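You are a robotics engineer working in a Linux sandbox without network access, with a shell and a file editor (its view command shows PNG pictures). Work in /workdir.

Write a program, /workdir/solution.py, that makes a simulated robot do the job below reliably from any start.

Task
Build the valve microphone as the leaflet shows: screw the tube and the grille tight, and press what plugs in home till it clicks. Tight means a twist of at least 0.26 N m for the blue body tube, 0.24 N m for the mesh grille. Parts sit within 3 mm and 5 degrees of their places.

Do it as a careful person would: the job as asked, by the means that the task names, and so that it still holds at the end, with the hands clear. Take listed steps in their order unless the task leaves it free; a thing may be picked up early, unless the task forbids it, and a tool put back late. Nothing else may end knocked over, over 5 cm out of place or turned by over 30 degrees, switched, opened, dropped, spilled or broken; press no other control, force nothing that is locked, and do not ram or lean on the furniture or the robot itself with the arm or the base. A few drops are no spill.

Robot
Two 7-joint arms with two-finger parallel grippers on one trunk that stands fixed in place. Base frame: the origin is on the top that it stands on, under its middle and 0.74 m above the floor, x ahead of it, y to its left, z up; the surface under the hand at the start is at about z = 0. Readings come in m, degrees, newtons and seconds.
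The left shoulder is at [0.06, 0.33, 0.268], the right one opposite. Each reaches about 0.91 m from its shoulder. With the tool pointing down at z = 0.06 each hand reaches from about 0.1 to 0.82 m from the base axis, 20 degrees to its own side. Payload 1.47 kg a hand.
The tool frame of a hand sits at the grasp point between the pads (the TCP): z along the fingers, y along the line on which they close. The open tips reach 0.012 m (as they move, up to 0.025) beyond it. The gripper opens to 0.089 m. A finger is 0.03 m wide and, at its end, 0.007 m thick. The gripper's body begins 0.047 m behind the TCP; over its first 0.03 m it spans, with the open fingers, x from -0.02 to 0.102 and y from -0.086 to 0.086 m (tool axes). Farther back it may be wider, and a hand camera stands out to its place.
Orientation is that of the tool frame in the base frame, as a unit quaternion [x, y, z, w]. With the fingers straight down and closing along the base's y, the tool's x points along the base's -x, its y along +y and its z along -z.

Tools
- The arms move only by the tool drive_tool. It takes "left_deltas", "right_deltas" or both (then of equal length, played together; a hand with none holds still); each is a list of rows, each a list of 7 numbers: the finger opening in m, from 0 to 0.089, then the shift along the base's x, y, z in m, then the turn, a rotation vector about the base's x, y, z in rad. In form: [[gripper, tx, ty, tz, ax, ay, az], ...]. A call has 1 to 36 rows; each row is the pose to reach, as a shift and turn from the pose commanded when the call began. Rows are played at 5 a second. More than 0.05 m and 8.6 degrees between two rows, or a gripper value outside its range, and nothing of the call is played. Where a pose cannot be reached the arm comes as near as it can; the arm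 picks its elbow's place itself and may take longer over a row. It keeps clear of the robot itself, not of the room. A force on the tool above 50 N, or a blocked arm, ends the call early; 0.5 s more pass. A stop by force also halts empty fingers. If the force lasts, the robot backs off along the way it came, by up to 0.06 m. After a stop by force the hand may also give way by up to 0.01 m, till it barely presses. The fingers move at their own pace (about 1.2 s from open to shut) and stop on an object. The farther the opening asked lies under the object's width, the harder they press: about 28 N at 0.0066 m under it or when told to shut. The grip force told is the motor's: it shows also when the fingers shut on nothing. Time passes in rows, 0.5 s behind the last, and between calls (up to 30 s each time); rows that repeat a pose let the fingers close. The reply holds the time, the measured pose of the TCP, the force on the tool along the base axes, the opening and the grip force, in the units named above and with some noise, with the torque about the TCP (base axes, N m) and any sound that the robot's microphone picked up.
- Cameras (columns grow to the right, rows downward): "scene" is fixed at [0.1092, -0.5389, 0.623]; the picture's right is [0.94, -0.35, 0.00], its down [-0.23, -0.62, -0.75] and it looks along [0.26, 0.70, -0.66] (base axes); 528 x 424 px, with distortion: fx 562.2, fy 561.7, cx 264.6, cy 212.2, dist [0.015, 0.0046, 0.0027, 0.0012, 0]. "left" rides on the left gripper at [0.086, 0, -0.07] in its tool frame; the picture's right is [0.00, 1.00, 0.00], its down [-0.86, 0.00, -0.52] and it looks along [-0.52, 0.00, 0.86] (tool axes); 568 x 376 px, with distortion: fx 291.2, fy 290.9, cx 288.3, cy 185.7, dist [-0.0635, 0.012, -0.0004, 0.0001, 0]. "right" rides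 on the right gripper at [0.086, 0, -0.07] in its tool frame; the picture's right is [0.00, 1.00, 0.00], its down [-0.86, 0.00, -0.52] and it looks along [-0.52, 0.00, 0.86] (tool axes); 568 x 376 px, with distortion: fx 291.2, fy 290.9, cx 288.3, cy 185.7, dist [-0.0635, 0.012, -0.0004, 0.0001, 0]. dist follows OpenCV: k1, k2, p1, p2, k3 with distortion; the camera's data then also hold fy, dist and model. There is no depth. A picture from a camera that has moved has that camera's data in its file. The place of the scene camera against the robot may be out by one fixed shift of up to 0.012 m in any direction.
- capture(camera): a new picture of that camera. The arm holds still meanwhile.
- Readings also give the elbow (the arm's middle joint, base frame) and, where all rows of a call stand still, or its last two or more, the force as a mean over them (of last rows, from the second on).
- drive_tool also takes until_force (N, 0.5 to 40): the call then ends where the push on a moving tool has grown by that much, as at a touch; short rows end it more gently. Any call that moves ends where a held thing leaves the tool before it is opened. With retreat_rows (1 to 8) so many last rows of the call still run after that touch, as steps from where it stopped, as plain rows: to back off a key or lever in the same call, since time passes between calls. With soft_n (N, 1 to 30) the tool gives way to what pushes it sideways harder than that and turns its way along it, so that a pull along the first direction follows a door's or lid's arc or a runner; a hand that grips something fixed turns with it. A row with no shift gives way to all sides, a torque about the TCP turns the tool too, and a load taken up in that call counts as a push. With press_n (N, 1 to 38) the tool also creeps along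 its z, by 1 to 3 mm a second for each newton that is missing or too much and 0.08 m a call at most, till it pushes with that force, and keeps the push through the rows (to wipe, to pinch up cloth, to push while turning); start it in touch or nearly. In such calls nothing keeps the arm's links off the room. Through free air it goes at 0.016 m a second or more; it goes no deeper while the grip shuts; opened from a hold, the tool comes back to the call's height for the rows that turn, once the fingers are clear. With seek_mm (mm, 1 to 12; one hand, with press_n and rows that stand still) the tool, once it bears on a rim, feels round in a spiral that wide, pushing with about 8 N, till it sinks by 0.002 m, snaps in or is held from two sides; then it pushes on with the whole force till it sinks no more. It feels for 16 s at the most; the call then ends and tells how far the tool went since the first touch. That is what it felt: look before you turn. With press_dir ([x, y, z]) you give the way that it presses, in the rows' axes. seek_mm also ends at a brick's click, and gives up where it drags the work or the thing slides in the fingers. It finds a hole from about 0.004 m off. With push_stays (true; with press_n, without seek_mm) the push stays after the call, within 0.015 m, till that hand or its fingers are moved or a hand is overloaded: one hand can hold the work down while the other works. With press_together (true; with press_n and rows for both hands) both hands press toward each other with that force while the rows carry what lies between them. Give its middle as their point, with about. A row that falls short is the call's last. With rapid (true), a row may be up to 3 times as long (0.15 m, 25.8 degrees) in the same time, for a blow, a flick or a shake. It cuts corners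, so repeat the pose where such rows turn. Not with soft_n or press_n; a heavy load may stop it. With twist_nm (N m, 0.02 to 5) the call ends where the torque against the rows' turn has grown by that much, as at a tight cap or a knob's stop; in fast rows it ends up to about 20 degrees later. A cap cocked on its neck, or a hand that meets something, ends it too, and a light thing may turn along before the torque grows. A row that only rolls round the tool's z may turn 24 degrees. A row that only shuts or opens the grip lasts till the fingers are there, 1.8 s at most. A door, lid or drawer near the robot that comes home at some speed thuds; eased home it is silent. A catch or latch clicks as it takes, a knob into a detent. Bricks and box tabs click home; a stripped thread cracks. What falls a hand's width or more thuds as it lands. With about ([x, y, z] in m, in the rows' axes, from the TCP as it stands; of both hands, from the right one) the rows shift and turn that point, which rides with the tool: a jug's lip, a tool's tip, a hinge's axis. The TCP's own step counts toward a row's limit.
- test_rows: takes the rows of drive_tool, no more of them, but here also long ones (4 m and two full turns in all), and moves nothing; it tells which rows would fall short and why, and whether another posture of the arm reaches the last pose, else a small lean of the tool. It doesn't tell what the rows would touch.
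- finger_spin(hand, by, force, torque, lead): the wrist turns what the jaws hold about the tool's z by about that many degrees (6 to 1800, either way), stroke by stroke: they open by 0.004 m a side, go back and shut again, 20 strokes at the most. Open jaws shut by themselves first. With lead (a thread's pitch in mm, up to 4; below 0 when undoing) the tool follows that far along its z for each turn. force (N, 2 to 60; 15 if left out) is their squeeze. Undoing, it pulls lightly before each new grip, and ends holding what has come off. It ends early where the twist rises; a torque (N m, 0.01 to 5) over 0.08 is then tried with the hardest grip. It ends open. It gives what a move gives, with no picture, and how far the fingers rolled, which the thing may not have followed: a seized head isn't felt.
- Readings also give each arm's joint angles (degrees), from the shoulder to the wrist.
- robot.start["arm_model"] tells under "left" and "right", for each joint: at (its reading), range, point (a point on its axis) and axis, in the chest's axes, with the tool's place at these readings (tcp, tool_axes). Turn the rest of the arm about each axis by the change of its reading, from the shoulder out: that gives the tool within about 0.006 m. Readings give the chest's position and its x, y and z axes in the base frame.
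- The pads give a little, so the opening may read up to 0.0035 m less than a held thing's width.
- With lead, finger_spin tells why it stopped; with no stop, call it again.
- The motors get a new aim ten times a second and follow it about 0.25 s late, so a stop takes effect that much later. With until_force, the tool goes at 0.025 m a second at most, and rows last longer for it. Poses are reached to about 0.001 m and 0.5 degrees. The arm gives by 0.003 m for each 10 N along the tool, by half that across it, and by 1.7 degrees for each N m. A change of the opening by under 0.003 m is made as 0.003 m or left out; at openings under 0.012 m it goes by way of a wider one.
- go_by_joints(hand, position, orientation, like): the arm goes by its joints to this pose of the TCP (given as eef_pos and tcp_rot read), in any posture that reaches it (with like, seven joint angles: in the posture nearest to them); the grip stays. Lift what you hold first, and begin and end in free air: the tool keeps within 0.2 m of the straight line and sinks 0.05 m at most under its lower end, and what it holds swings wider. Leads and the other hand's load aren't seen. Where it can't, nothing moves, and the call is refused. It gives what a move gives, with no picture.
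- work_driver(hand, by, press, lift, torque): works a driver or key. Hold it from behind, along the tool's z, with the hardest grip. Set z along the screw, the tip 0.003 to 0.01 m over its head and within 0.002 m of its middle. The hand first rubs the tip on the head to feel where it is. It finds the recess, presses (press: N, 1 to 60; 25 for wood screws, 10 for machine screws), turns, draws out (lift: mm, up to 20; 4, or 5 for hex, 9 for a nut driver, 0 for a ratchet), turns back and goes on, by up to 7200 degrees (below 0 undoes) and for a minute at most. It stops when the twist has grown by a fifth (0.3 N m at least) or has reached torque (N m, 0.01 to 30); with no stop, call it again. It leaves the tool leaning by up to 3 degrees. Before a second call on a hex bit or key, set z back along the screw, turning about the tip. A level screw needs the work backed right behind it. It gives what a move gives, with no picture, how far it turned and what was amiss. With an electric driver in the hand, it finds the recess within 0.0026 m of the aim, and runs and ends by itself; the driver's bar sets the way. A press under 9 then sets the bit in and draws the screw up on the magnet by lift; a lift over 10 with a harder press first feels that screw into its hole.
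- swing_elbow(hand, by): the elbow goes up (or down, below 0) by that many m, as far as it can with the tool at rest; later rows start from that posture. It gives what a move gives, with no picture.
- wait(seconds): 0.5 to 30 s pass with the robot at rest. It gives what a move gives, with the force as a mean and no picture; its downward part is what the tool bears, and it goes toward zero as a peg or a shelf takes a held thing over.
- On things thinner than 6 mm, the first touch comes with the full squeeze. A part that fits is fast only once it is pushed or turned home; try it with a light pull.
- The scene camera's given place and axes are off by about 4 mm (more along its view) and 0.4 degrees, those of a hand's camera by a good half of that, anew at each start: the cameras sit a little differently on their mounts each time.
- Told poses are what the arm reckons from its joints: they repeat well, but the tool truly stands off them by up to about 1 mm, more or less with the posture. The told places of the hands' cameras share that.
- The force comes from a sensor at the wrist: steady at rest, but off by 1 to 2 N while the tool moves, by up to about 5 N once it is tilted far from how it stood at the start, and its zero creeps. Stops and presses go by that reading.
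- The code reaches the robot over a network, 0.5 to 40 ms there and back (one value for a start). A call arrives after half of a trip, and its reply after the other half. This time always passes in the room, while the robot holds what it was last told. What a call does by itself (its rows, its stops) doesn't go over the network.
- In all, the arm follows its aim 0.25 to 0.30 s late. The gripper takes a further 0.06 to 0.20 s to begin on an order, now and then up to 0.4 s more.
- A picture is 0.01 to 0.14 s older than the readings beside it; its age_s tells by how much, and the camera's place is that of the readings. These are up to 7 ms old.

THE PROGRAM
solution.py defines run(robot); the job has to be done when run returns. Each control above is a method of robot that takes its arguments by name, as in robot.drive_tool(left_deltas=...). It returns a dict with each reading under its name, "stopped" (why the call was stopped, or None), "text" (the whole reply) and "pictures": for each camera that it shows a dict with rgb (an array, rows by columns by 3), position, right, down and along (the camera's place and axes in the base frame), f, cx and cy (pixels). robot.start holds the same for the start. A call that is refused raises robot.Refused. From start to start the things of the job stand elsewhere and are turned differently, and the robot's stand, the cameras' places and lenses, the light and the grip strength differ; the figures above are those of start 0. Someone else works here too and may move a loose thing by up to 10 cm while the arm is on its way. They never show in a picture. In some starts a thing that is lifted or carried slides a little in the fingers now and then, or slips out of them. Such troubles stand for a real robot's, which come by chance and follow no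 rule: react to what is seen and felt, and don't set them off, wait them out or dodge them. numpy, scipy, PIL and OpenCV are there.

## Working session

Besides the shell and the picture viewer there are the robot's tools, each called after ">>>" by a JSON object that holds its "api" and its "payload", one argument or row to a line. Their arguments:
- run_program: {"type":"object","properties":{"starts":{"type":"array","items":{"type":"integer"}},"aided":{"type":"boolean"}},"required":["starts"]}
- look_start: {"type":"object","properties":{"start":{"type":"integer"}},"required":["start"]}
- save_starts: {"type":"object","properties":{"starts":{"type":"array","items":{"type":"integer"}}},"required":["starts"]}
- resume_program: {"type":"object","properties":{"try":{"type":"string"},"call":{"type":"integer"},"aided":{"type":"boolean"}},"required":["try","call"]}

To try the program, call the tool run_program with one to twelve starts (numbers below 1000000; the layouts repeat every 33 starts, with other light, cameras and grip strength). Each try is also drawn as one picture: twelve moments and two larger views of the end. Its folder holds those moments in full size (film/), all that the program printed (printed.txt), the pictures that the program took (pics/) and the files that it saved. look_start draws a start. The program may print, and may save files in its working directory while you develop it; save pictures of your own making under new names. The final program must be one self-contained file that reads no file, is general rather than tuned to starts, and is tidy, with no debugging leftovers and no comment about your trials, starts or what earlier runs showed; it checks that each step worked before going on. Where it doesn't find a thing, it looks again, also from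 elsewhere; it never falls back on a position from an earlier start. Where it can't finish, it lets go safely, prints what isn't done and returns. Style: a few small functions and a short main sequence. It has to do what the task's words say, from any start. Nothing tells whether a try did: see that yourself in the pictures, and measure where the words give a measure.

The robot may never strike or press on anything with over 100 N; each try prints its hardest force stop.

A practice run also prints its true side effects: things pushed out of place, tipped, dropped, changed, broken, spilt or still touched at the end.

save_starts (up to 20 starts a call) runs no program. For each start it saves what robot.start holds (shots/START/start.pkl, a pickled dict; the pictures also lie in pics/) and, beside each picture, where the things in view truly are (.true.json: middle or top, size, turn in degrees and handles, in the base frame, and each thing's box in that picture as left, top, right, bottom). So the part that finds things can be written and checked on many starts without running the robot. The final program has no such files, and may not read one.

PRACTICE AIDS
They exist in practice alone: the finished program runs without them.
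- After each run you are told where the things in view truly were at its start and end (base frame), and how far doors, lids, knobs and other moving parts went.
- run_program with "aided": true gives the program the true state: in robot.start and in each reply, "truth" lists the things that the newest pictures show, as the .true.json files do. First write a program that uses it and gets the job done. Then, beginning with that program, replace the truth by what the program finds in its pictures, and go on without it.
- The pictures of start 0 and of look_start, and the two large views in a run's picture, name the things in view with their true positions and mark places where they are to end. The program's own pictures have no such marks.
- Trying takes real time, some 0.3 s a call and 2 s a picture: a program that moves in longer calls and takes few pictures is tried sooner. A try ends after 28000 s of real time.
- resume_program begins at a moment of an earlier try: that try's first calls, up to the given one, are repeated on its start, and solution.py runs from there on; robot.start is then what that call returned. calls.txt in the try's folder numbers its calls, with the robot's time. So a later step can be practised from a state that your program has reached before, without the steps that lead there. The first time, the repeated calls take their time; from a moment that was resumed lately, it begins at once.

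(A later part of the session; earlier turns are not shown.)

```bash
cd /workdir && cat > lg.sh <<'E'
#!/bin/bash
# notes and unusual calls of a run: lg.sh RUN [width] [from-regex] [to-regex]
sed -n "/${3:-.}/,/${4:-NEVERMORE}/p" /workdir/runs/$1*/log.txt | grep -v "^  #.*\(go_by_joints hand=[a-z]* ->.*dq=[0-9] *$\| wait .*g=[0-9.]* *$\|capture\)" | grep -v "^  #[0-9]* t=[0-9.]* drive_tool [a-z_]*=[0-9]*x\[[^]]*\] -> .*g=[0-9.]* *$" | grep -v "^  #.*until_force=5 -> .*g=[0-9.]* *$" | grep -v "^route [0-9.]* 0\.[0-2]" | sed 's/_deltas=[0-9]*x\[0\. 0\. 0\. 0\. 0\. 0\. 0\.\]//; s/press_dir=\[ 0  0 -1\] //; s/drive_tool //' | cut -c1-${2:-400}
E
./lg.sh 016_start1 250 | grep -v "^found\|^fitting" | head -150
```

```text
  #4 t=5.9 go_by_joints hand=left -> p=[281.7 504.7 141. ] F=[ 0.3 -0.2  0. ] M=[ 0.02  0.04 -0.02] w=88.8 g=0.2 q=[ -3.   1. -30. 132.  -6.  83. -15.] dq=19 
  #24 t=37.1 go_by_joints hand=right -> p=[ 346.5 -100.2  254.4] F=[ 0.1 -0.7  0.1] M=[ 0.09  0.02 -0.05] w=88.8 g=0.1 q=[  50.    2.  -22.  111.   15.   96. -154.] dq=22 
  #27 t=39.8 go_by_joints hand=right -> p=[ 442.3 -230.7  266.5] F=[ 0.1 -0.2  0. ] M=[0.01 0.02 0.  ] w=88.8 g=0.0 q=[  38.    1.  -31.  108.   12.   91. -116.] dq=15 
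  #28 t=42.2 go_by_joints hand=right -> p=[ 478.2 -395.3  282.7] F=[ 0.1 -0.2  0. ] M=[0.01 0.02 0.  ] w=88.8 g=0.1 q=[ 26.   1. -40. 105.   8.  88. -77.] dq=29 
  #29 t=44.0 go_by_joints hand=right -> p=[ 442.5 -570.4  305.1] F=[ 0.  -0.1  0.4] M=[0.01 0.01 0.  ] w=88.8 g=0.1 q=[ 15.   1. -49. 102.   4.  84. -39.] dq=44 
  #30 t=46.2 go_by_joints hand=right -> p=[ 334.8 -721.4  330.5] F=[ 0.2 -0.1  0.1] M=[0.01 0.04 0.  ] w=88.8 g=0.1 q=[  3.  -0. -58. 100.  -0.  80.   0.] dq=58 
  #45 t=68.6 go_by_joints hand=left -> p=[346.4  99.9 255.2] F=[-0.1 -0.3  0. ] M=[ 0.05 -0.01 -0.01] w=88.8 g=0.0 q=[  50.    2.  -22.  111.   15.   96. -154.] dq=22 
== CHECKPOINT 47 transformer cpu=25
choices transformer ('left', np.float64(1.04), 0.0, (13.9, -90)) ('right', np.float64(0.69), 0.0, (13.9, -90))
  #48 t=95.6 go_by_joints hand=left -> p=[442.5 229.9 266.9] F=[-0.1 -0.2  0. ] M=[0.03 0.   0.  ] w=88.8 g=0.1 q=[  39.    1.  -31.  108.   12.   92. -116.] dq=15 
  #49 t=97.3 go_by_joints hand=left -> p=[477.9 395.9 283.5] F=[-0.2 -0.2 -0.1] M=[ 0.04 -0.02  0.  ] w=88.8 g=0.0 q=[ 27.   1. -40. 106.   8.  88. -77.] dq=29 
  #50 t=99.2 go_by_joints hand=left -> p=[442.3 570.6 304.5] F=[ 0.1 -0.2  0.1] M=[0.04 0.01 0.01] w=88.8 g=0.0 q=[ 15.   1. -49. 102.   4.  84. -39.] dq=44 
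  #51 t=101.4 go_by_joints hand=left -> p=[334.6 723.  330.9] F=[-0.1 -0.3 -0.2] M=[ 0.05 -0.02  0.  ] w=88.8 g=0.0 q=[  3.  -0. -58. 100.   0.  80.  -0.] dq=59 
seen transformer 0.70 c=[296.5 257.2  16.2] tilt=92.1 c=[298.1 257.2  15.8] tilt=90.4 TRUE [297. 257.  16.] tilt=90 yaw=121.0
choices transformer ('right', np.float64(0.7), 0.0, (13.9, -90))
seen transformer 0.67 c=[296.9 257.3  16.4] tilt=93.4 c=[296.5 257.2  16.2] tilt=92.1 TRUE [297. 257.  16.] tilt=90 yaw=121.0
choices transformer ('right', np.float64(0.7), 0.0, (13.9, -90))
in hand transformer 0.59 c=[293.9 255.5  66.5] tilt=94.1 c=[294.4 255.5  66.8] tilt=93.4 TRUE [294. 256.  66.] tilt=90 yaw=121.0
hand over transformer 0.00 (13.9, 0) 1.47 [0.23 0.13 0.07]
  #78 t=139.4 go_by_joints hand=left -> p=[427.7 443.1 207. ] F=[-0.4 -0.3  0. ] M=[ 0.04 -0.06  0.02] w=25.6 g=0.1 q=[ 16.   3. -42. 117.  15.  84.  30.] dq=11 
sight load [0.56 0.74 0.44 0.71 0.35] [-0.75 -0.25  0.26] [ 0.   -1.5  -0.43] [ 0.1  -0.56 -0.72]
in hand transformer 0.46 c=[241.8 147.4  71.3] tilt=50.6 c=[241.6 147.4  71.3] tilt=51.0 TRUE [241. 147.  71.] tilt=49 yaw=-87.0
== CHECKPOINT 98 held cpu=27
seat transformer [0. 0. 0.]
relate transformer [0.6  0.39 0.8  0.41] [-0.42  0.14  0.71] [-0.02 -0.32  0.  ] [-0.1   0.83  0.58] [ 0.01  0.14 -1.  ] [-1.04 -0.64  0.6 ] c=[369.2  49.6 105.4] tilt=0.4 TRUE [369.  50. 105.] tilt=2 yaw=145.0
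relate transformer [0.57 0.39 0.81 0.41] [-0.01 -0.   -0.02] [-0.04 -0.2   0.  ] [-0.21 -0.01 -0.07] [-0.05  0.08 -0.96] [-1.15 -0.69  0.66] c=[368.   49.3 104.2] tilt=0.2 TRUE [368.  50. 104.] tilt=2 yaw=144.0
== CHECKPOINT 123 presented cpu=29
  #124 t=198.4 left press_n=8 seek_mm=3 -> p=[364.5  50.7 120.9] F=[-0.95 -0.1   6.68] M=[0.06 0.02 0.  ] w=13.7 g=27.9 the left tool went since the first touch: [-0.0035, 0.0027, -0.0074] | stopped in row 10 (left hand): it sank and bears again, or 
  #125 t=200.6 left press_n=8 -> p=[365.2  49.9 120.7] F=[-2.03  1.24  7.16] M=[0.13 0.05 0.01] w=13.7 g=28.3 
  #126 t=202.8 left press_n=12 -> p=[365.9  49.4 120.7] F=[-2.82  1.87 11.27] M=[0.15 0.09 0.  ] w=13.7 g=27.6 
  #127 t=204.9 left press_n=16 -> p=[366.4  48.9 120.5] F=[-3.45  2.26 15.12] M=[0.15 0.09 0.  ] w=13.7 g=27.6 
  #128 t=207.1 left press_n=20 -> p=[367.3  47.9 118.8] F=[-3.58  2.09 18.47] M=[0.1  0.08 0.01] w=13.7 g=27.7 
  #129 t=209.3 left press_n=25 -> p=[367.8  47.3 112.2] F=[-3.43  1.91 21.54] M=[0.11 0.11 0.01] w=13.7 g=27.8 
  #130 t=211.4 left press_n=30 -> p=[368.   46.9 109.9] F=[-4.4   3.7  27.87] M=[ 0.27  0.14 -0.02] w=14.1 g=28.4 
pressed transformer c=[368.3  46.8  80.7] tilt=0.7 TRUE [366.  49.  91.] tilt=1 yaw=143.0
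left transformer c=[367.9  49.1  92.2] tilt=0.2 TRUE [365.  49.  92.] tilt=0 yaw=143.0
== CHECKPOINT 137 capacitor cpu=29
choices capacitor ('left', np.float64(0.46), 0.0, (10.5, -90)) ('right', np.float64(0.71), 0.0, (10.5, 90))
  #144 t=231.2 go_by_joints hand=right -> p=[ 136.8 -603.8  418.6] F=[-0.2 -1.3  0.5] M=[ 0.07 -0.04 -0.07] w=25.6 g=0.1 q=[-52.   2. -18.  87.  -6. 136. -94.] dq=18 
  #145 t=232.8 go_by_joints hand=right -> p=[ 225.5 -673.6  356.1] F=[-0.2 -0.6  0.3] M=[ 0.05 -0.04 -0.03] w=25.6 g=0.1 q=[-47.   1. -15.  93.  -3. 108. -47.] dq=15 
  #146 t=234.7 go_by_joints hand=right -> p=[ 335.3 -722.3  331.1] F=[ 0.2 -0.5  0.3] M=[0.08 0.04 0.  ] w=25.6 g=0.0 q=[-43.   0. -12. 100.  -0.  80.  -0.] dq=12 
seen capacitor 0.79 c=[405.3 217.8  14.4] tilt=90.7 c=[405.9 218.3  14.2] tilt=89.9 TRUE [405. 218.  14.] tilt=90 yaw=-59.0
choices capacitor ('left', np.float64(0.46), 0.0, (10.5, -90))
seen capacitor 0.82 c=[405.3 217.7  14.5] tilt=91.2 c=[405.3 217.8  14.4] tilt=90.7 TRUE [405. 218.  14.] tilt=90 yaw=-59.0
choices capacitor ('left', np.float64(0.46), 0.0, (10.5, -90))
in hand capacitor 0.52 c=[403.7 217.3  65.2] tilt=91.0 c=[404.3 217.2  64.7] tilt=91.2 TRUE [404. 218.  65.] tilt=90 yaw=-60.0
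hand over capacitor 0.00 (10.5, 0) 1.72 [0.28 0.12 0.08]
sight load [0.47 0.64 0.46 0.7  0.35] [ 0.25 -0.18 -0.22] [0.   0.29 0.49] [0.15 0.26 0.27]
in hand capacitor 0.58 c=[262.4 107.8  69. ] tilt=51.9 c=[261.8 107.6  69.2] tilt=52.2 TRUE [262. 108.  69.] tilt=51 yaw=22.0
  #189 t=283.8 go_by_joints hand=left -> p=[332.9 723.4 330.8] F=[-0.1 -0.4 -0.2] M=[ 0.08 -0.01  0.  ] w=22.5 g=0.0 q=[-35.  -0. -20. 100.  -0.  80.   0.] dq=20 
== CHECKPOINT 189 held cpu=32
seat capacitor [0. 0. 0.]
  #190 REFUSED go_by_joints {'hand': 'right'}: it found no way there; nothing moved
  #192 REFUSED go_by_joints {'hand': 'right'}: it found no way there; nothing moved
  #193 REFUSED go_by_joints {'hand': 'right'}: it found no way there; nothing moved
  #200 t=304.2 go_by_joints hand=right -> p=[352.8  55.  220.3] F=[-0.1 -0.5 -0.1] M=[ 0.07 -0.03  0.01] w=10.7 g=28.3 q=[ 43.   4.  10. 114.  -1.  63. 130.] dq=10 
relate capacitor [0.61 0.44 0.89 0.38] [-0.22 -0.32  0.24] [-0.09  1.05  0.  ] [1.42 0.25 0.07] [-0.22 -0.09 -1.36] [ 0.32  0.51 -0.04] c=[352.5  56.1 135.3] tilt=1.4 TRUE [352.  55. 135.] tilt=1 yaw=89.0
relate capacitor [0.56 0.43 0.89 0.36] [-0.13  0.14  0.33] [-0.1   0.29  0.  ] [-0.3   0.07 -0.12] [-0.04 -0.   -0.51] [ 0.02  0.29 -0.18] c=[351.8  57.9 110.4] tilt=0.6 TRUE [352.  57. 110.] tilt=0 yaw=88.0
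== CHECKPOINT 217 presented cpu=35
  #218 t=339.2 right press_n=8 seek_mm=3 -> p=[352.   58.5 138.4] F=[ 0.37 -0.62  7.96] M=[-0.07  0.02  0.01] w=10.7 g=28.0 the right tool went since the first touch: [-0.0008, 0.0021, -0.0023]
  #219 t=341.4 right press_n=8 -> p=[351.1  59.2 138.3] F=[ 0.92 -0.28  7.82] M=[0.02 0.04 0.01] w=10.7 g=28.4 
  #220 t=343.6 right press_n=12 -> p=[351.3  59.9 138.4] F=[-0.23 -1.02 11.48] M=[0.03 0.03 0.01] w=10.7 g=28.2 
  #221 t=345.7 right press_n=16 -> p=[351.9  61.  137.9] F=[-0.76 -1.17 15.51] M=[-0.04  0.13  0.01] w=10.7 g=27.6 
  #222 t=347.9 right press_n=20 -> p=[352.1  62.4 137.6] F=[-1.03 -0.91 18.92] M=[0.03 0.1  0.01] w=10.7 g=27.2 
  #223 t=350.1 right press_n=25 -> p=[351.9  65.9 135. ] F=[-2.13  2.13 23.  ] M=[0.05 0.13 0.  ] w=10.7 g=28.1 
  #224 t=352.2 right press_n=30 -> p=[352.3  68.4 132.9] F=[-2.91  4.52 27.77] M=[ 0.13  0.13 -0.01] w=10.7 g=27.9 
pressed capacitor c=[352.7  71.1  97.7] tilt=1.7 TRUE [353.  67. 104.] tilt=19 yaw=94.0
  #228 t=356.6 right_deltas=3x[17.7  0.   0.   0.   0.   0.   0. ] -> p=[352.2  68.4 133.7] F=[ 0.29 -0.11  0.26] M=[0.01 0.01 0.01] w=17.6 g=0.0 heard: thud
left capacitor c=[352.1  57.   99.1] tilt=0.3 TRUE [337. 126.  19.] tilt=90 yaw=6.0
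== CHECKPOINT 231 valve cpu=35
choices valve ('left', np.float64(1.42), 1.0, (16, 90)) ('right', np.float64(58.55), 3.45, (16, 114))
  #233 t=364.1 go_by_joints hand=right -> p=[ 495.  -115.8  284.8] F=[ 0.4 -0.5  0.1] M=[0.05 0.05 0.01] w=17.6 g=0.0 q=[ 35.   1.  -9. 107.   1.  72.  98.] dq=11 
  #234 t=365.6 go_by_joints hand=right -> p=[ 543.1 -337.7  300.4] F=[0.8 0.  0.2] M=[0.01 0.11 0.01] w=17.6 g=0.0 q=[ 20.   0. -21. 105.   1.  74.  66.] dq=22 
  #235 t=367.5 go_by_joints hand=right -> p=[ 485.5 -555.9  315.2] F=[ 0.6 -0.5  0.4] M=[0.07 0.1  0.01] w=17.6 g=0.1 q=[  5.   0. -33. 102.   0.  77.  33.] dq=34 
  #236 t=369.4 go_by_joints hand=right -> p=[ 335.2 -722.7  331. ] F=[ 0.6 -0.2  0.3] M=[0.02 0.09 0.01] w=17.6 g=0.0 q=[-10.   0. -45. 100.  -0.  80.   0.] dq=45 
seen valve 0.49 c=[259.4 415.1   8.4] tilt=91.2 c=[259.4 413.9   9. ] tilt=93.3 TRUE [258. 415.   8.] tilt=90 yaw=124.0
choices valve ('left', np.float64(1.59), 1.0, (16, 90))
seen valve 0.51 c=[259.5 414.7   8. ] tilt=89.9 c=[259.4 415.1   8.4] tilt=91.2 TRUE [258. 415.   8.] tilt=90 yaw=124.0
choices valve ('left', np.float64(2.19), 1.0, (16, 90))
in hand valve 0.53 c=[270.2 421.9  54.3] tilt=88.1 c=[269.1 422.7  56. ] tilt=89.9 TRUE [269. 424.  55.] tilt=90 yaw=-146.0
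hand over valve 0.00 (16, 0) 1.82 [0.28 0.13 0.08]
sight load [0.58 0.44 0.53 0.54 0.37] [ 0.51  0.35 -1.04] [-0.    0.59 -0.02] [1.04 1.11 0.63]
in hand valve 0.45 c=[262.6 105.2  72. ] tilt=51.1 c=[262.4 105.4  72.2] tilt=51.0 TRUE [261. 102.  72.] tilt=53 yaw=16.0
  #278 t=429.6 go_by_joints hand=left -> p=[336.2 722.3 330.7] F=[-0.4 -0.2 -0.1] M=[ 0.05 -0.06  0.  ] w=27.9 g=0.1 q=[-36.   0. -19. 100.  -0.  80.   0.] dq=19 
== CHECKPOINT 278 held cpu=40
seat valve [0. 0. 0.]
relate valve [0.52 0.46 0.66 0.35] [ 0.92 -0.25 -1.25] [-0.09 -1.6  -0.  ] [-0.73 -1.05 -0.28] [ 0.13 -0.05 -0.25] [-0.13  0.01 -0.36] c=[367.7  74.6 156.4] tilt=1.7 TRUE [366.  74. 157.] tilt=3 yaw=6.0
relate valve [0.57 0.42 0.67 0.37] [ 0.46  0.03 -0.11] [ 0.05 -0.77  0.  ] [ 0.14  0.14 -0.15] [ 0.15 -0.06 -0.39] [-0.19 -0.01 -0.28] c=[367.8  74.1 115.3] tilt=0.8 TRUE [367.  74. 116.] tilt=1 yaw=6.0
== CHECKPOINT 299 presented cpu=42
  #300 t=471.4 right press_n=8 seek_mm=3 -> p=[372.1  74.4 139.9] F=[ 0.4  -0.78  7.87] M=[ 0.1  -0.1   0.01] w=15.5 g=28.2 the right tool went since the first touch: [0.0002, -0.0019, -0.001]
  #301 t=473.6 right press_n=8 -> p=[371.7  74.3 139.9] F=[3.11 0.52 7.79] M=[ 0.09 -0.08  0.01] w=15.5 g=28.2 
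  #302 t=475.8 right press_n=12 -> p=[371.6  74.3 139.7] F=[ 1.69 -0.74 11.61] M=[-0.02  0.01  0.01] w=15.5 g=28.1 
  #303 t=477.9 right press_n=16 -> p=[371.7  74.6 139.7] F=[ 0.58 -1.93 15.36] M=[-0.09  0.04  0.01] w=15.5 g=27.9 
  #304 t=480.1 right press_n=20 -> p=[371.7  74.8 139.7] F=[-0.12 -2.35 19.31] M=[-0.1   0.12  0.01] w=15.5 g=28.2 
  #305 t=482.3 right press_n=25 -> p=[372.8  75.9 139.2] F=[-0.96 -3.2  23.98] M=[-0.14  0.22  0.01] w=15.5 g=27.6 
  #306 t=484.4 right press_n=30 -> p=[375.   77.3 137.7] F=[ 0.44 -2.06 27.93] M=[-0.12  0.08  0.01] w=15.5 g=27.9 
pressed valve c=[372.7  76.4 108.5] tilt=1.6 TRUE [371.  75. 112.] tilt=6 yaw=9.0
left valve c=[368.8  74.4 104.4] tilt=0.0 TRUE [235.  14.   8.] tilt=90 yaw=-73.0
== CHECKPOINT 313 circuit board cpu=42
choices circuit board ('left', np.float64(1.93), 1.33, (30, 90)) ('right', np.float64(2.18), 1.33, (30, -90))
  #317 t=497.8 go_by_joints hand=right -> p=[ 488.9 -559.5  315.8] F=[ 0.3 -0.2  0.3] M=[0.02 0.05 0.  ] w=22.5 g=0.0 q=[-18.   2. -11. 100.   1.  79. -39.] dq=12 
  #318 t=500.1 go_by_joints hand=right -> p=[ 336.1 -721.9  330.8] F=[ 0.  -0.2 -0.2] M=[0.03 0.01 0.01] w=22.5 g=0.1 q=[-31.   0. -24. 100.   0.  80.  -0.] dq=24 
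seen circuit board 0.78 c=[335.9 173.2   8.8] tilt=92.8 c=[336.6 173.6   8.5] tilt=93.0 TRUE [336. 173.   9.] tilt=93 yaw=63.0
choices circuit board ('left', np.float64(1.78), 1.33, (30, 90))
seen circuit board 0.80 c=[335.7 173.5   9.1] tilt=92.7 c=[335.9 173.2   8.8] tilt=92.8 TRUE [336. 173.   9.] tilt=93 yaw=63.0
choices circuit board ('left', np.float64(1.73), 1.33, (30, 90))
  #330 t=515.1 left_deltas=11x[ 42.     0.23   3.22 -19.54   0.12  -0.19   0.02] until_force=5 -> p=[339.7 169.   31.5] F=[-0.1 -0.2  0.6] M=[ 0.03 -0.03  0.  ] w=42.0 g=0.1 stopped in row 11 (left hand): the force on the tool changed by as much as w
TROUBLE the fingers did not close on the circuit board as they should
  #333 t=519.6 go_by_joints hand=left -> p=[348.7 176.3  58.2] F=[ 0.1 -0.9  0.7] M=[ 0.11  0.01 -0.01] w=0.0 g=21.5 q=[ 28.  -5.   2. 154. -11.  35.  14.] dq=22 stopped (left hand): the held thing left the tool; the commanded pose is now the measure
  #335 t=523.6 go_by_joints hand=left -> p=[335.9 722.1 331.4] F=[-0.3  0.  -0.2] M=[ 0.02 -0.04  0.01] w=0.0 g=22.3 q=[-35.   0. -20. 100.   0.  80.   0.] dq=20 
  #351 t=547.6 go_by_joints hand=right -> p=[346.8 -99.4 254.5] F=[ 0.3 -0.6  0.2] M=[ 0.08  0.02 -0.05] w=22.5 g=0.1 q=[  50.    2.  -22.  111.   15.   96. -154.] dq=22 
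  #355 t=551.3 go_by_joints hand=right -> p=[ 441.5 -230.7  315.1] F=[-0.1 -0.5  0.1] M=[ 0.04 -0.01 -0.03] w=22.5 g=0.0 q=[  37.    0.  -30.  101.   11.   99. -114.] dq=14 
  #356 t=553.6 go_by_joints hand=right -> p=[ 476.9 -395.   315.8] F=[-0.2 -0.1  0.1] M=[ 0.01 -0.04 -0.01] w=22.5 g=0.0 q=[ 26.   0. -39. 101.   8.  93. -76.] dq=28 
  #357 t=555.5 go_by_joints hand=right -> p=[ 441.  -569.8  321.4] F=[ 0.  -0.5 -0.1] M=[0.07 0.   0.  ] w=22.5 g=0.1 q=[ 14.   0. -48. 100.   4.  86. -38.] dq=42 
  #358 t=557.5 go_by_joints hand=right -> p=[ 335.5 -721.8  331.2] F=[ 0.6 -0.1  0.2] M=[0.   0.06 0.01] w=22.5 g=0.0 q=[  2.  -0. -57. 100.  -0.  80.   0.] dq=57 
  #374 t=581.3 go_by_joints hand=left -> p=[346.5  99.4 254.4] F=[-0.1 -0.1 -0.2] M=[0.04 0.01 0.  ] w=0.0 g=21.5 q=[  51.    2.  -22.  111.   15.   96. -154.] dq=22 
choices circuit board ('left', np.float64(1.39), 1.0, (30, 90)) ('right', np.float64(1.64), 1.0, (30, -90))
seen circuit board 0.76 c=[337.2 171.4   9.4] tilt=94.1 c=[335.9 173.7  10.5] tilt=90.9 TRUE [336. 174.   9.] tilt=93 yaw=64.0
choices circuit board ('left', np.float64(2.06), 1.6, (30, 90))
seen circuit board 0.70 c=[337.2 171.7  10. ] tilt=92.3 c=[337.2 171.4   9.4] tilt=94.1 TRUE [336. 174.   9.] tilt=93 yaw=64.0
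choices circuit board ('left', np.float64(1.2), 0.5, (30, 90))
in hand circuit board 0.61 c=[334.1 162.3  59.9] tilt=93.7 c=[334.8 163.6  58.8] tilt=92.6 TRUE [333. 165.  56.] tilt=94 yaw=64.0
hand over circuit board 0.00 (22, 0) 2.25 [ 0.24 -0.12  0.11]
sight load [0.63 0.68 0.38 0.65 0.32] [-1.61 -0.33  1.98] [-0.45 -1.13  0.11] [ 1.61 -0.85 -1.28]
in hand circuit board 0.66 c=[ 241.8 -126.4   87.5] tilt=45.5 c=[ 241.9 -127.    88.6] tilt=46.9 TRUE [ 241. -126.   87.] tilt=45 yaw=28.0
  #418 t=658.4 go_by_joints hand=left -> p=[336.1 722.  330.8] F=[-0.1 -0.2  0.3] M=[0.04 0.   0.  ] w=42.0 g=0.1 q=[-45.   0. -10. 100.   0.  80.  -0.] dq=10 
== CHECKPOINT 418 held cpu=66
seat circuit board [0. 0.]
route 1.40 1.30 127
  #427 REFUSED go_by_joints {'hand': 'left'}: it found no way there; nothing moved
route 1.04 3.65 127
  #430 REFUSED go_by_joints {'hand': 'left'}: it found no way there; nothing moved
route 0.25 3.05 127
relate circuit board [0.65 0.4  0.25 0.25] [ 0.48 -0.02 -0.29] [-0.02 -0.01  0.19] [-0.01  1.3   0.46] [-0.01  0.04  0.3 ] [ 0.93 -0.49 -0.92] c=[364.7  63.9 188. ] tilt=0.2 TRUE [365.  63. 187.] tilt=0 yaw=177.0
relate circuit board [0.72 0.47 0.31 0.34] [-0.92 -0.01  1.54] [-0.    1.39  0.1 ] [-0.24 -0.25  0.97] [ 0.05 -0.    3.92] [ 1.4  -1.15 -0.41] c=[363.8  62.2 136.6] tilt=1.6 TRUE [364.  62. 137.] tilt=0 yaw=178.0
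== CHECKPOINT 447 presented cpu=69
  #448 t=715.7 right press_n=8 seek_mm=3 -> p=[363.7  65.2 181.7] F=[ 0.38 -1.05  7.84] M=[ 0.03 -0.19  0.  ] w=22.1 g=28.2 the right tool went since the first touch: [-0.0009, -0.0007, -0.0028]
  #449 t=717.9 right press_n=8 -> p=[363.7  65.2 181.8] F=[ 1.68 -1.08  7.86] M=[ 0.09 -0.1   0.01] w=22.1 g=28.3 
  #450 t=720.1 right press_n=12 -> p=[363.8  65.6 181.6] F=[ 0.92 -1.79 11.25] M=[-0.07 -0.01  0.  ] w=22.1 g=27.6 
  #451 t=722.2 right press_n=16 -> p=[364.   64.6 180.5] F=[ 0.47 -4.23 15.34] M=[0.1  0.03 0.07] w=22.1 g=28.1 heard: snap
pressed circuit board c=[363.9  62.1 124.6] tilt=0.2 TRUE [364.  63. 125.] tilt=1 yaw=-177.0
left circuit board c=[363.7  63.  127.3] tilt=0.1 TRUE [364.  62. 125.] tilt=0 yaw=-177.0
== CHECKPOINT 458 rubber ring cpu=69
choices rubber ring ('left', np.float64(1.26), 0.3, (55, -40)) ('right', np.float64(1.26), 0.0, (55, 54))
  #461 t=734.0 go_by_joints hand=right -> p=[ 549.2 -339.2  300.5] F=[ 0.6 -0.3  0.3] M=[0.03 0.08 0.  ] w=28.8 g=0.0 q=[  8.   4.  -9. 100.  -0.  78. -20.] dq=12 
  #462 t=735.5 go_by_joints hand=right -> p=[ 486.6 -557.4  315.2] F=[ 0.6 -0.7  0. ] M=[0.08 0.09 0.  ] w=28.8 g=0.0 q=[ -6.   2. -22. 100.   0.  79. -10.] dq=23 
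  #463 t=737.9 go_by_joints hand=right -> p=[ 336.1 -721.5  330.8] F=[0.4 0.  0.6] M=[-0.01  0.04  0.01] w=28.8 g=0.1 q=[-20.   0. -35. 100.   0.  80.  -0.] dq=35 
seen rubber ring 0.58 c=[419.1 281.2  12.3] tilt=14.8 c=[422.4 281.3  14. ] tilt=17.0 TRUE [421. 279.  11.] tilt=16 yaw=2.0
choices rubber ring ('left', np.float64(1.89), 0.3, (55, -40))
seen rubber ring 0.60 c=[418.  281.3  13.5] tilt=15.3 c=[419.1 281.2  12.3] tilt=14.8 TRUE [421. 279.  11.] tilt=16 yaw=2.0
```

View /workdir/runs/016_start1/film.png

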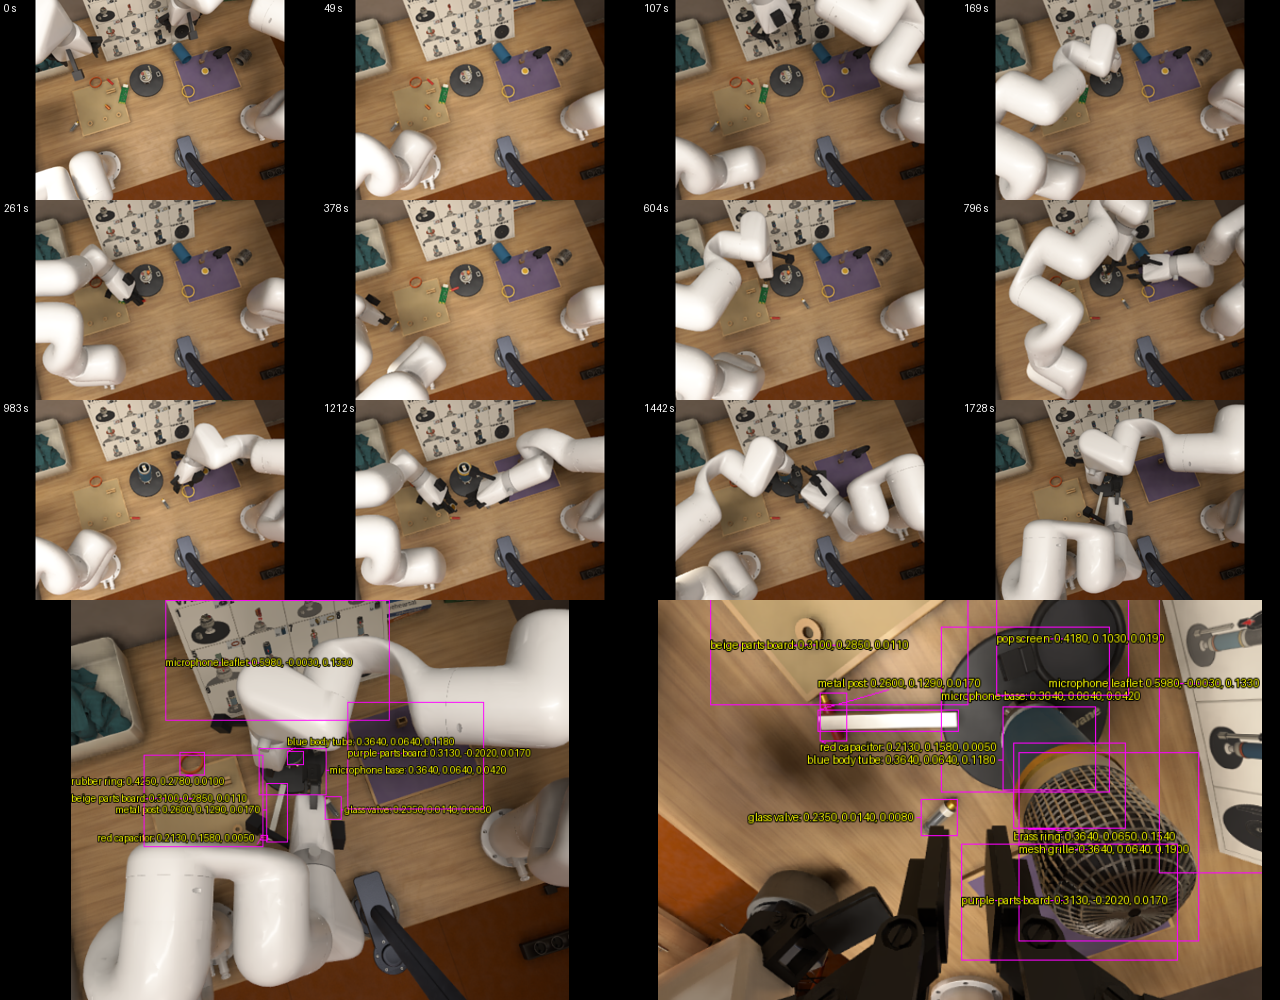

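```bash
cd /workdir && sed -i 's/dq=\[0-9\] \*\$/dq=[0-9]* *$/' lg.sh && sed -i 's/| cut -c1/| grep -v "^choices\\|^fitting" | cut -c1/' lg.sh && grep "found base" runs/016_start*/log.txt; ./lg.sh 016_start1 230 "CHECKPOINT 458" | grep -v "^found\|^seat\|^seen\|^sight\|^hand over" | head -120
```

```text
runs/016_start0/log.txt:found base 0.75 c=[231.6 176.   41.9] tilt=0.0 TRUE [232. 176.  42.] tilt=0 yaw=75.0
runs/016_start0/log.txt:found base 0.70 c=[230.1 177.   42.7] tilt=0.0 TRUE [232. 176.  42.] tilt=0 yaw=75.0
runs/016_start0/log.txt:found base 0.55 c=[230.9 175.3  42.1] tilt=0.0 TRUE [232. 176.  42.] tilt=0 yaw=75.0
runs/016_start0/log.txt:found base 0.50 c=[230.8 169.9  42. ] tilt=0.0 TRUE [232. 176.  42.] tilt=0 yaw=75.0
runs/016_start0/log.txt:found base 0.51 c=[230.3 170.5  42.2] tilt=0.0 TRUE [232. 176.  42.] tilt=0 yaw=75.0
runs/016_start1/log.txt:found base 0.67 c=[364.8  62.3  41.8] tilt=0.0 TRUE [364.  62.  42.] tilt=0 yaw=3.0
runs/016_start1/log.txt:found base 0.64 c=[364.7  63.2  42.3] tilt=0.0 TRUE [364.  62.  42.] tilt=0 yaw=3.0
runs/016_start1/log.txt:found base 0.62 c=[365.3  63.7  42.1] tilt=0.0 TRUE [364.  63.  42.] tilt=0 yaw=3.0
runs/016_start1/log.txt:found base 0.62 c=[365.3  64.7  42.1] tilt=0.0 TRUE [364.  64.  42.] tilt=0 yaw=4.0
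runs/016_start5/log.txt:found base 0.73 c=[263.1  -0.4  42.6] tilt=0.0 TRUE [263.   0.  42.] tilt=0 yaw=121.0
runs/016_start5/log.txt:found base 0.67 c=[263.3  -1.5  42.4] tilt=0.0 TRUE [263.   0.  42.] tilt=0 yaw=121.0
runs/016_start5/log.txt:found base 0.56 c=[263.7  -0.5  42.3] tilt=0.0 TRUE [263.   0.  42.] tilt=0 yaw=121.0
runs/016_start5/log.txt:found base 0.64 c=[263.6  -0.6  42.5] tilt=0.0 TRUE [263.   0.  42.] tilt=0 yaw=121.0
runs/016_start5/log.txt:found base 0.70 c=[263.4  -0.   42.8] tilt=0.0 TRUE [263.   0.  42.] tilt=0 yaw=121.0
runs/016_start7/log.txt:found base 0.72 c=[317.4 -38.7  41.3] tilt=0.0 TRUE [318. -38.  42.] tilt=0 yaw=177.0
runs/016_start7/log.txt:found base 0.52 c=[317.6 -38.8  42.1] tilt=0.0 TRUE [318. -38.  42.] tilt=0 yaw=177.0
runs/016_start7/log.txt:found base 0.44 c=[316.3 -45.4  42.1] tilt=0.0 TRUE [318. -38.  42.] tilt=0 yaw=177.0
runs/016_start7/log.txt:found base 0.51 c=[317.8 -38.5  42.2] tilt=0.0 TRUE [318. -38.  42.] tilt=0 yaw=177.0
== CHECKPOINT 458 rubber ring cpu=69
in hand rubber ring 0.05 c=[417.6 281.2  65. ] tilt=17.9 c=[417.4 281.   63.5] tilt=15.1 TRUE [425. 278.  10.] tilt=14 yaw=2.0
== CHECKPOINT 486 held cpu=71
relate rubber ring [0.04 0.2  0.04 0.53] [ 0.32 -0.01 -0.46] [ 0.01  2.68 -0.01] [-1.3   0.01 -1.03] [-0.1  -0.13  0.64] [-0.23 -0.17  0.36] c=[363.8  62.6 186.8] tilt=2.7 TRUE [425. 278.  10.] tilt=14 yaw=2.0
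relate rubber ring [0.13 0.29 0.07 0.71] [0.22 0.05 0.33] [ 0.02 -4.33 -0.02] [-1.57 -0.63 -0.97] [0.01 0.06 0.33] [ 0.28 -0.87 -0.64] c=[363.6  61.4  85.9] tilt=4.3 TRUE [425. 278.  10.] tilt=14 yaw=2.0
== CHECKPOINT 514 presented cpu=74
  #515 t=811.4 left_deltas=10x[ 53.5    0.    -0.17 -17.03  -0.2   -0.03  -0.17] until_force=4 -> p=[365.5  58.9  87. ] F=[-0.7 -0.4 -0.1] M=[ 0.09 -0.08 -0.08] w=52.7 g=0.1 
pressed rubber ring c=[364.2  60.3  64.9] tilt=0.1 TRUE [425. 278.  10.] tilt=14 yaw=2.0
left rubber ring c=[364.4  60.1  65. ] tilt=0.1 TRUE [425. 278.  10.] tilt=14 yaw=2.0
== CHECKPOINT 522 tube cpu=74
in hand tube 0.59 c=[ 442.6 -105.    79.9] tilt=100.0 c=[ 442.2 -105.2   79.2] tilt=99.9 TRUE [ 441. -106.   78.] tilt=100 yaw=-74.0
in hand tube 0.65 c=[247.6 153.5 111.3] tilt=52.2 c=[246.8 154.  112.1] tilt=52.3 TRUE [242. 149. 111.] tilt=52 yaw=-28.0
== CHECKPOINT 575 held cpu=77
relate tube [0.7  0.38 0.05 0.3 ] [-0.17  0.26  0.05] [-0.25 -0.17  0.  ] [ 0.9  -2.76  0.04] [0.02 0.06 0.89] [ 1.18 -0.78 -0.79] c=[364.3  59.7 229.3] tilt=0.2 TRUE [360.  59. 223.] tilt=0 yaw=-54.0
relate tube [0.66 0.23 0.18 0.21] [ 0.08  0.02 -0.08] [-0.06  0.02 -0.  ] [0.4  1.31 1.34] [ 0.02 -0.02  0.17] [0.01 0.52 0.11] c=[366.7  61.5 130.8] tilt=0.4 TRUE [362.  61. 125.] tilt=1 yaw=-54.0
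== CHECKPOINT 596 presented cpu=80
  #597 t=931.5 left press_n=8 seek_mm=3 -> p=[367.7  64.9 151. ] F=[-0.09 -0.14  6.55] M=[ 0.09 -0.19  0.05] w=52.1 g=27.7 the left tool went since the first touch: [0.0007, 0.0005, -0.0004]
set on tube c=[367.9  63.3 124.3] tilt=0.3 TRUE [364.  63. 119.] tilt=0 yaw=-56.0
  #600 t=966.8 finger_spin hand=left by=720 force=25 torque=0.3 lead=2 -> p=[375.5  67.1 140.6] F=[-0.7 -0.7  0.2] M=[ 0.11 -0.13 -0.02] w=88.8 g=0.0 stopped: the force on the tool changed by as much as was asked; the commanded po
pressed tube c=[372.3  68.7 114.1] tilt=6.1 TRUE [364.  63. 119.] tilt=0 yaw=-106.0
left tube c=[365.8  61.5 117.1] tilt=0.0 TRUE [364.  63. 119.] tilt=0 yaw=-106.0
== CHECKPOINT 607 brass ring cpu=80
in hand brass ring 0.82 c=[259.2 -95.8  64.6] tilt=0.1 c=[258.6 -95.7  63.4] tilt=1.2 TRUE [258. -96.  62.] tilt=0 yaw=-95.0
== CHECKPOINT 625 held cpu=82
relate brass ring [0.75 0.36 0.56 0.29] [-0.04  0.06 -0.06] [-0.08  0.22  0.  ] [2.5  1.51 0.09] [ 0.06 -0.16 -0.82] [ 0.91 -0.49 -1.69] c=[365.9  61.  185.5] tilt=0.4 TRUE [365.  60. 183.] tilt=0 yaw=-39.0
relate brass ring [0.72 0.37 0.66 0.31] [ 0.12 -0.07 -0.11] [-0.24  0.04  0.01] [-0.13  0.12 -0.14] [ 0.01  0.05 -0.22] [ 1.42 -1.16 -1.36] c=[364.1  63.8 173.4] tilt=0.3 TRUE [364.  63. 171.] tilt=0 yaw=-39.0
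== CHECKPOINT 651 presented cpu=84
  #652 t=1032.0 right_deltas=11x[  0.    -0.56   0.27 -18.18  -0.12  -0.08   0.13] until_force=4 -> p=[364.4  63.1 174.5] F=[ 0.6 -0.3  0.9] M=[-0.04  0.09 -0.01] w=56.1 g=27.3 stopped in row 10 (right hand): the force on the tool
pressed brass ring c=[364.3  63.4 157. ] tilt=0.2 TRUE [364.  63. 154.] tilt=0 yaw=-39.0
left brass ring c=[364.1  63.6 152.3] tilt=0.1 TRUE [364.  63. 154.] tilt=0 yaw=-39.0
== CHECKPOINT 659 capsule cpu=84
route 1.25 0.31 127
route 0.04 1.47 127
  #680 t=1067.7 left_deltas=13x[ 23.8    0.35  -1.05 -23.19  -0.14   0.44   0.6 ] until_force=5 -> p=[ 322.4 -226.7   49.3] F=[-2.6 -0.8 -0.5] M=[ 0.11 -0.16  0.07] w=23.9 g=0.0 stopped in row 7 (left hand): the force on the tool 
TROUBLE the fingers did not close on the capsule as they should
route 1.68 0.72 127
route 0.86 0.31 127
  #745 t=1173.2 right_deltas=11x[ 23.8    0.36   0.46 -19.77   0.05  -0.02  -0.32] until_force=5 -> p=[ 328.4 -224.7   38.5] F=[-0.2 -1.3  0.7] M=[ 0.13 -0.05 -0.04] w=23.5 g=0.1 stopped in row 11 (right hand): the force on the to
in hand capsule 0.79 c=[ 326.5 -197.9   64. ] tilt=90.6 c=[ 325.  -198.3   65.7] tilt=90.6 TRUE [ 326. -198.   63.] tilt=90 yaw=-178.0
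  #754 REFUSED go_by_joints {'hand': 'right'}: it found no way there; nothing moved
in hand capsule 0.12 c=[246.6 151.4  76.8] tilt=49.1 c=[246.  151.5  75.9] tilt=51.8 TRUE [245. 151.  76.] tilt=52 yaw=150.0
== CHECKPOINT 780 held cpu=101
relate capsule [0.14 0.15 0.8  0.48] [-0.92  0.04  0.8 ] [-0.02 -0.73 -0.  ] [0.39 0.12 1.65] [0.11 0.01 0.17] [ 0.5   0.48 -0.96] c=[364.7  64.4 201.2] tilt=0.7 TRUE [365.  64. 201.] tilt=4 yaw=45.0
relate capsule [0.16 0.15 0.81 0.48] [-0.09 -0.01 -0.01] [0.09 0.01 0.01] [0.26 0.16 0.55] [ 0.02 -0.01  0.51] [ 0.32  0.59 -0.51] c=[365.1  64.3 201.9] tilt=0.1 TRUE [366.  64. 201.] tilt=3 yaw=46.0
== CHECKPOINT 804 presented cpu=104
  #805 t=1254.9 left press_n=8 seek_mm=3 -> p=[366.4  61.8 208.4] F=[-2.75 -0.17  4.72] M=[ 0.08 -0.13  0.  ] w=31.5 g=28.1 the left tool went since the first touch: [-0.0001, 0.0001, -0.005] | stopped in row 10 (left hand): it sa
  #806 t=1257.1 left press_n=8 -> p=[366.3  61.6 207.9] F=[-3.42  1.2   6.94] M=[ 0.15 -0.11  0.  ] w=31.5 g=27.5 
  #807 t=1259.3 left press_n=12 -> p=[366.6  61.5 207.6] F=[-5.16  2.67 11.44] M=[ 0.24 -0.06  0.  ] w=31.5 g=28.3 
  #808 t=1261.4 left press_n=16 -> p=[366.7  61.4 207.3] F=[-6.51  3.97 15.13] M=[ 0.25  0.03 -0.01] w=31.5 g=28.1 
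  #809 t=1263.6 left press_n=20 -> p=[366.7  61.1 206.5] F=[-7.65  5.38 19.16] M=[ 0.27  0.06 -0.08] w=31.5 g=28.4 heard: snap
pressed capsule c=[364.6  62.1 186.7] tilt=0.7 TRUE [365.  62. 186.] tilt=4 yaw=46.0
left capsule c=[364.8  64.1 188.8] tilt=0.1 TRUE [364.  63. 186.] tilt=0 yaw=46.0
== CHECKPOINT 816 grille cpu=104
in hand grille 0.70 c=[ 322.  -389.1   74.8] tilt=90.2 c=[ 321.4 -388.7   74.7] tilt=89.9 TRUE [ 321. -388.   75.] tilt=90 yaw=-156.0
in hand grille 0.33 c=[249.6 152.7  80.8] tilt=60.3 c=[249.5 152.4  81.1] tilt=51.3 TRUE [248. 152.  79.] tilt=52 yaw=-110.0
route 1.52 0.40 127
== CHECKPOINT 868 held cpu=109
relate grille [0.45 0.19 0.33 0.44] [-0.27  0.12  1.31] [-0.34 -4.55 -0.08] [-0.22  0.57  0.03] [-0.   -0.02 -0.71] [0.34 0.22 0.37] c=[364.7  63.5 249. ] tilt=4.6 TRUE [365.  64. 248.] tilt=11 yaw=122.0
relate grille [0.5  0.24 0.35 0.45] [0.59 0.15 0.13] [-0.14 -0.99 -0.04] [-1.01 -1.09 -1.37] [ 0.09 -0.14 -0.09] [ 0.1  -0.25 -0.09] c=[365.   62.9 204.9] tilt=0.7 TRUE [365.  64. 204.] tilt=16 yaw=121.0
== CHECKPOINT 893 presented cpu=112
  #894 t=1391.1 left press_n=8 seek_mm=3 -> p=[364.5  62.8 219.6] F=[-0.31 -1.45  8.55] M=[ 0.2  -0.14  0.04] w=51.7 g=27.5 the left tool went since the first touch: [0.0019, -0.0041, -0.0014]
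set on grille c=[369.5  57.9 202.5] tilt=1.8 TRUE [369.  58. 202.] tilt=10 yaw=125.0
  #897 t=1441.8 finger_spin hand=left by=720 force=25 torque=0.3 lead=2 -> p=[358.3  67.8 224.8] F=[-0.41 -0.68  0.37] M=[ 0.12 -0.11  0.04] w=65.1 g=0.0 fingers rolled: 720.0 | strokes: 5
pressed grille c=[360.8  65.8 206.6] tilt=32.7 TRUE [364.  64. 190.] tilt=0 yaw=126.0
left grille c=[366.4  63.5 187.9] tilt=0.3 TRUE [364.  64. 190.] tilt=0 yaw=126.0
== CHECKPOINT 904 post cpu=112
TROUBLE the post has moved
in hand post 0.64 c=[ 373.6 -193.8  120.6] tilt=4.4 c=[ 372.4 -193.2  122.1] tilt=0.3 TRUE [ 373. -194.  121.] tilt=0 yaw=-89.0
== CHECKPOINT 979 held cpu=120
relate post [0.48 0.49 0.23 0.14] [ 0.76 -0.06  0.46] [ 0.18  2.17 -0.08] [-0.98  1.62 -0.1 ] [-0.04 -0.1  -0.25] [-0.97 -0.04  0.56] c=[316.4  94.1 290.2] tilt=2.2 TRUE [317.  94. 292.] tilt=4 yaw=59.0
relate post [0.3  0.38 0.09 0.25] [ 0.22  0.06 -0.46] [ 0.01 -0.95 -0.02] [ 0.33 -0.43 -0.17] [ 0.08 -0.21  0.3 ] [-2.29 -0.33  0.44] c=[317.1  91.2 103.4] tilt=1.2 TRUE [318.  90. 104.] tilt=7 yaw=59.0
== CHECKPOINT 1000 presented cpu=122
  #1001 t=1605.9 right press_n=8 seek_mm=3 -> p=[310.3  94.3 140. ] F=[ 2.78 -1.8   6.93] M=[ 0.1   0.1  -0.06] w=14.1 g=28.2 the right tool went since the first touch: [0.0014, -0.0042, -0.0005]
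  #1002 t=1608.1 right press_n=8 -> p=[310.   94.1 140. ] F=[ 3.83 -1.79  7.9 ] M=[0.13 0.14 0.  ] w=14.1 g=28.0 
  #1003 t=1610.2 right press_n=12 -> p=[310.2  94.7 140. ] F=[ 2.36 -3.39 11.24] M=[0.07 0.19 0.  ] w=14.1 g=27.8 
  #1004 t=1612.4 right press_n=16 -> p=[310.6  95.6 139.7] F=[ 2.02 -3.77 15.2 ] M=[-0.05  0.15  0.  ] w=14.1 g=27.4 
  #1005 t=1614.6 right press_n=20 -> p=[310.7  96.  139.7] F=[ 1.66 -4.28 19.05] M=[-0.05  0.15  0.01] w=14.1 g=27.8 
  #1006 t=1616.7 right press_n=25 -> p=[311.   97.1 139.6] F=[ 1.27 -4.8  23.96] M=[-0.19  0.15 -0.02] w=14.1 g=27.9 
  #1007 t=1618.9 right press_n=30 -> p=[310.7  98.9 133.9] F=[ 1.22 -3.87 26.64] M=[-0.23  0.37 -0.1 ] w=14.1 g=28.1 
pressed post c=[319.5  94.4  68.9] tilt=1.0 TRUE [319.  93.  76.] tilt=4 yaw=57.0
left post c=[316.7  92.5  74.7] tilt=0.3 TRUE [260. 129.  17.] tilt=92 yaw=60.0
== CHECKPOINT 1014 pop screen cpu=122
route 0.86 0.30 127
in hand pop screen 0.60 c=[ 374.3 -275.7  111.9] tilt=0.2 c=[ 374.4 -276.2  112.2] tilt=0.2 TRUE [ 374. -277.  111.] tilt=0 yaw=-89.0
== CHECKPOINT 1035 held cpu=123
route 1.83 4.05 127
  #1046 t=1673.7 go_by_joints hand=left -> p=[338.  264.3 166.7] F=[-0.9 -0.2  0.6] M=[ 0.01 -0.01  0.  ] w=72.5 g=0.1 q=[ 46.  -2.  27. 173. 100. -57. 131.] dq=30 stops so far: 1 | stopped (left hand): the arm was blocked (arm ne
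  #1047 t=1675.7 go_by_joints hand=left -> p=[242.9  56.8 208.2] F=[-0.6 -0.5  0.8] M=[0.08 0.07 0.09] w=72.5 g=0.1 q=[ 96.   4.  11. 161.  98. -67.  68.] dq=8 stops so far: 1
  #1048 t=1676.7 wait seconds=0.5 -> p=[318.2  93.  335. ] F=[ 0.19 -0.26  0.06] M=[ 0.01  0.02 -0.02] w=7.1 g=28.1 stops so far: 1
  #1050 t=1677.8 wait seconds=0.5 -> p=[318.2  93.  335. ] F=[ 0.17 -0.26  0.04] M=[-0.02  0.01 -0.02] w=7.1 g=28.0 stops so far: 1
relate pop screen [0.63 0.46 0.42 0.3 ] [-0.55 -0.06  0.74] [-0.02 -1.47 -0.02] [ 2.17 -0.11  0.24] [-0.06  0.01  0.16] [-1.9  -1.52  1.23] c=[317.   91.9 280.2] tilt=1.7 TRUE [318.  93. 281.] tilt=1 yaw=59.0
  #1052 t=1679.1 right_deltas=2x[ 0.   -2.17 -0.28  0.66  1.41 -0.92  0.4 ] -> p=[315.9  92.3 335.8] F=[ 0.2 -0.3  0.2] M=[ 0.01  0.01 -0.02] w=7.1 g=27.9 stops so far: 1
  #1053 t=1681.7 right_deltas=10x[  0.    -0.23   0.69 -86.14   0.18   0.1   -0.11] -> p=[315.7  93.  249.5] F=[ 0.2 -0.4  0.2] M=[ 0.03  0.02 -0.02] w=7.1 g=28.3 stops so far: 1
  #1054 t=1682.7 wait seconds=0.5 -> p=[315.7  93.1 249.8] F=[ 0.26 -0.28  0.21] M=[ 0.02  0.03 -0.02] w=7.1 g=28.2 stops so far: 1
  #1056 t=1683.8 wait seconds=0.5 -> p=[315.7  93.1 249.8] F=[ 0.25 -0.32  0.21] M=[ 0.    0.03 -0.02] w=7.1 g=28.2 stops so far: 1
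relate pop screen [0.62 0.47 0.28 0.34] [ 0.33 -0.07 -0.71] [ 0.1   0.94 -0.15] [-0.53  0.24  1.26] [-0.09 -0.01  0.09] [-0.44 -2.08 -1.85] c=[315.7  93.8 195.7] tilt=1.2 TRUE [316.  94. 195.] tilt=1 yaw=60.0
  #1058 t=1685.3 right_deltas=3x[ 0.    0.38 -0.48 -2.59 -0.91  0.54 -0.17] -> p=[316.3  92.4 247.2] F=[ 0.33 -0.16  0.09] M=[-0.04  0.04 -0.01] w=7.1 g=27.6 stops so far: 1
  #1059 t=1686.3 right_deltas=2x[ 0.   -0.13  0.13  0.01 -0.12 -0.15  0.24] -> p=[316.4  93.5 246.9] F=[0.  0.2 0.3] M=[-0.07 -0.02 -0.02] w=7.1 g=28.1 stops so far: 1
  #1060 t=1687.2 right_deltas=2x[ 0.   -0.19 -0.53  0.19  0.2  -0.28 -0.1 ] -> p=[315.7  92.  246.8] F=[ 0.1 -0.4  0.4] M=[ 0.03  0.   -0.02] w=7.1 g=28.4 stops so far: 1
  #1061 t=1688.2 right_deltas=2x[ 0.    0.23  0.37  0.25 -0.01  0.08 -0.1 ] -> p=[316.2  93.2 247.2] F=[ 0.6 -0.5  0.2] M=[ 0.03  0.07 -0.02] w=7.1 g=27.4 stops so far: 1
== CHECKPOINT 1061 presented cpu=126
  #1062 t=1708.8 right press_n=8 seek_mm=3 -> p=[316.3  93.3 187.7] F=[-1.37  0.6   6.58] M=[-0.23 -0.35  0.07] w=7.1 g=28.0 the right tool went since the first touch: [-0.0006, 0.0, -0.0004] | stops so far: 1
  #1063 t=1710.9 right press_n=8 -> p=[316.1  93.1 187.7] F=[-3.61  2.63  7.72] M=[-0.27 -0.32  0.03] w=7.1 g=27.8 stops so far: 1
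  #1064 t=1713.1 right press_n=12 -> p=[316.8  93.3 187.4] F=[-3.67  0.9  11.26] M=[-0.31 -0.57 -0.12] w=7.1 g=27.5 stops so far: 1
  #1065 t=1715.3 right press_n=16 -> p=[317.   93.3 187.3] F=[-4.5  -0.12 15.08] M=[-0.38 -0.67 -0.12] w=7.1 g=27.6 stops so far: 1
  #1066 t=1717.5 right press_n=20 -> p=[317.4  93.9 186.9] F=[-5.68 -2.21 19.34] M=[-0.34 -0.84 -0.25] w=7.1 g=28.0 stops so far: 1
  #1067 t=1719.6 right press_n=25 -> p=[317.9  94.2 186.6] F=[-6.46 -3.6  24.07] M=[-0.43 -1.02 -0.31] w=7.1 g=28.2 stops so far: 1
  #1068 t=1721.8 right press_n=30 -> p=[318.5  94.6 186.4] F=[-7.61 -5.61 29.35] M=[-0.42 -1.19 -0.44] w=7.1 g=27.7 stops so far: 1
pressed pop screen c=[321.   94.8 132.4] tilt=3.1 TRUE [321.  95. 132.] tilt=3 yaw=58.0
  #1069 t=1722.8 wait seconds=0.5 -> p=[318.6  94.6 186.4] F=[-7.64 -5.59 29.92] M=[-0.42 -1.17 -0.43] w=7.1 g=28.4 stops so far: 1
  #1071 t=1723.9 wait seconds=0.5 -> p=[318.6  94.7 186.4] F=[-7.48 -5.36 29.82] M=[-0.43 -1.16 -0.41] w=7.1 g=27.7 stops so far: 1
  #1072 t=1725.7 right_deltas=3x[14.1  0.   0.   0.   0.   0.   0. ] -> p=[315.4  96.8 185.7] F=[-9.93 -2.84 27.94] M=[-0.6  -1.32 -0.42] w=13.2 g=0.1 stops so far: 1
  #1073 t=1727.2 right_deltas=5x[14.1  0.   0.  50.   0.   0.   0. ] -> p=[318.   89.2 217.5] F=[ 0.9 -0.1  0.5] M=[-0.02  0.12 -0.01] w=14.1 g=0.0 stops so far: 1
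  #1074 t=1728.2 wait seconds=0.5 -> p=[317.9  89.3 217.1] F=[ 0.97 -0.15  0.24] M=[-0.01  0.13 -0.01] w=14.1 g=0.0 stops so far: 1
left pop screen c=[315.5  92.6 171.2] tilt=0.3 TRUE [418. 103.  19.] tilt=99 yaw=78.0
```

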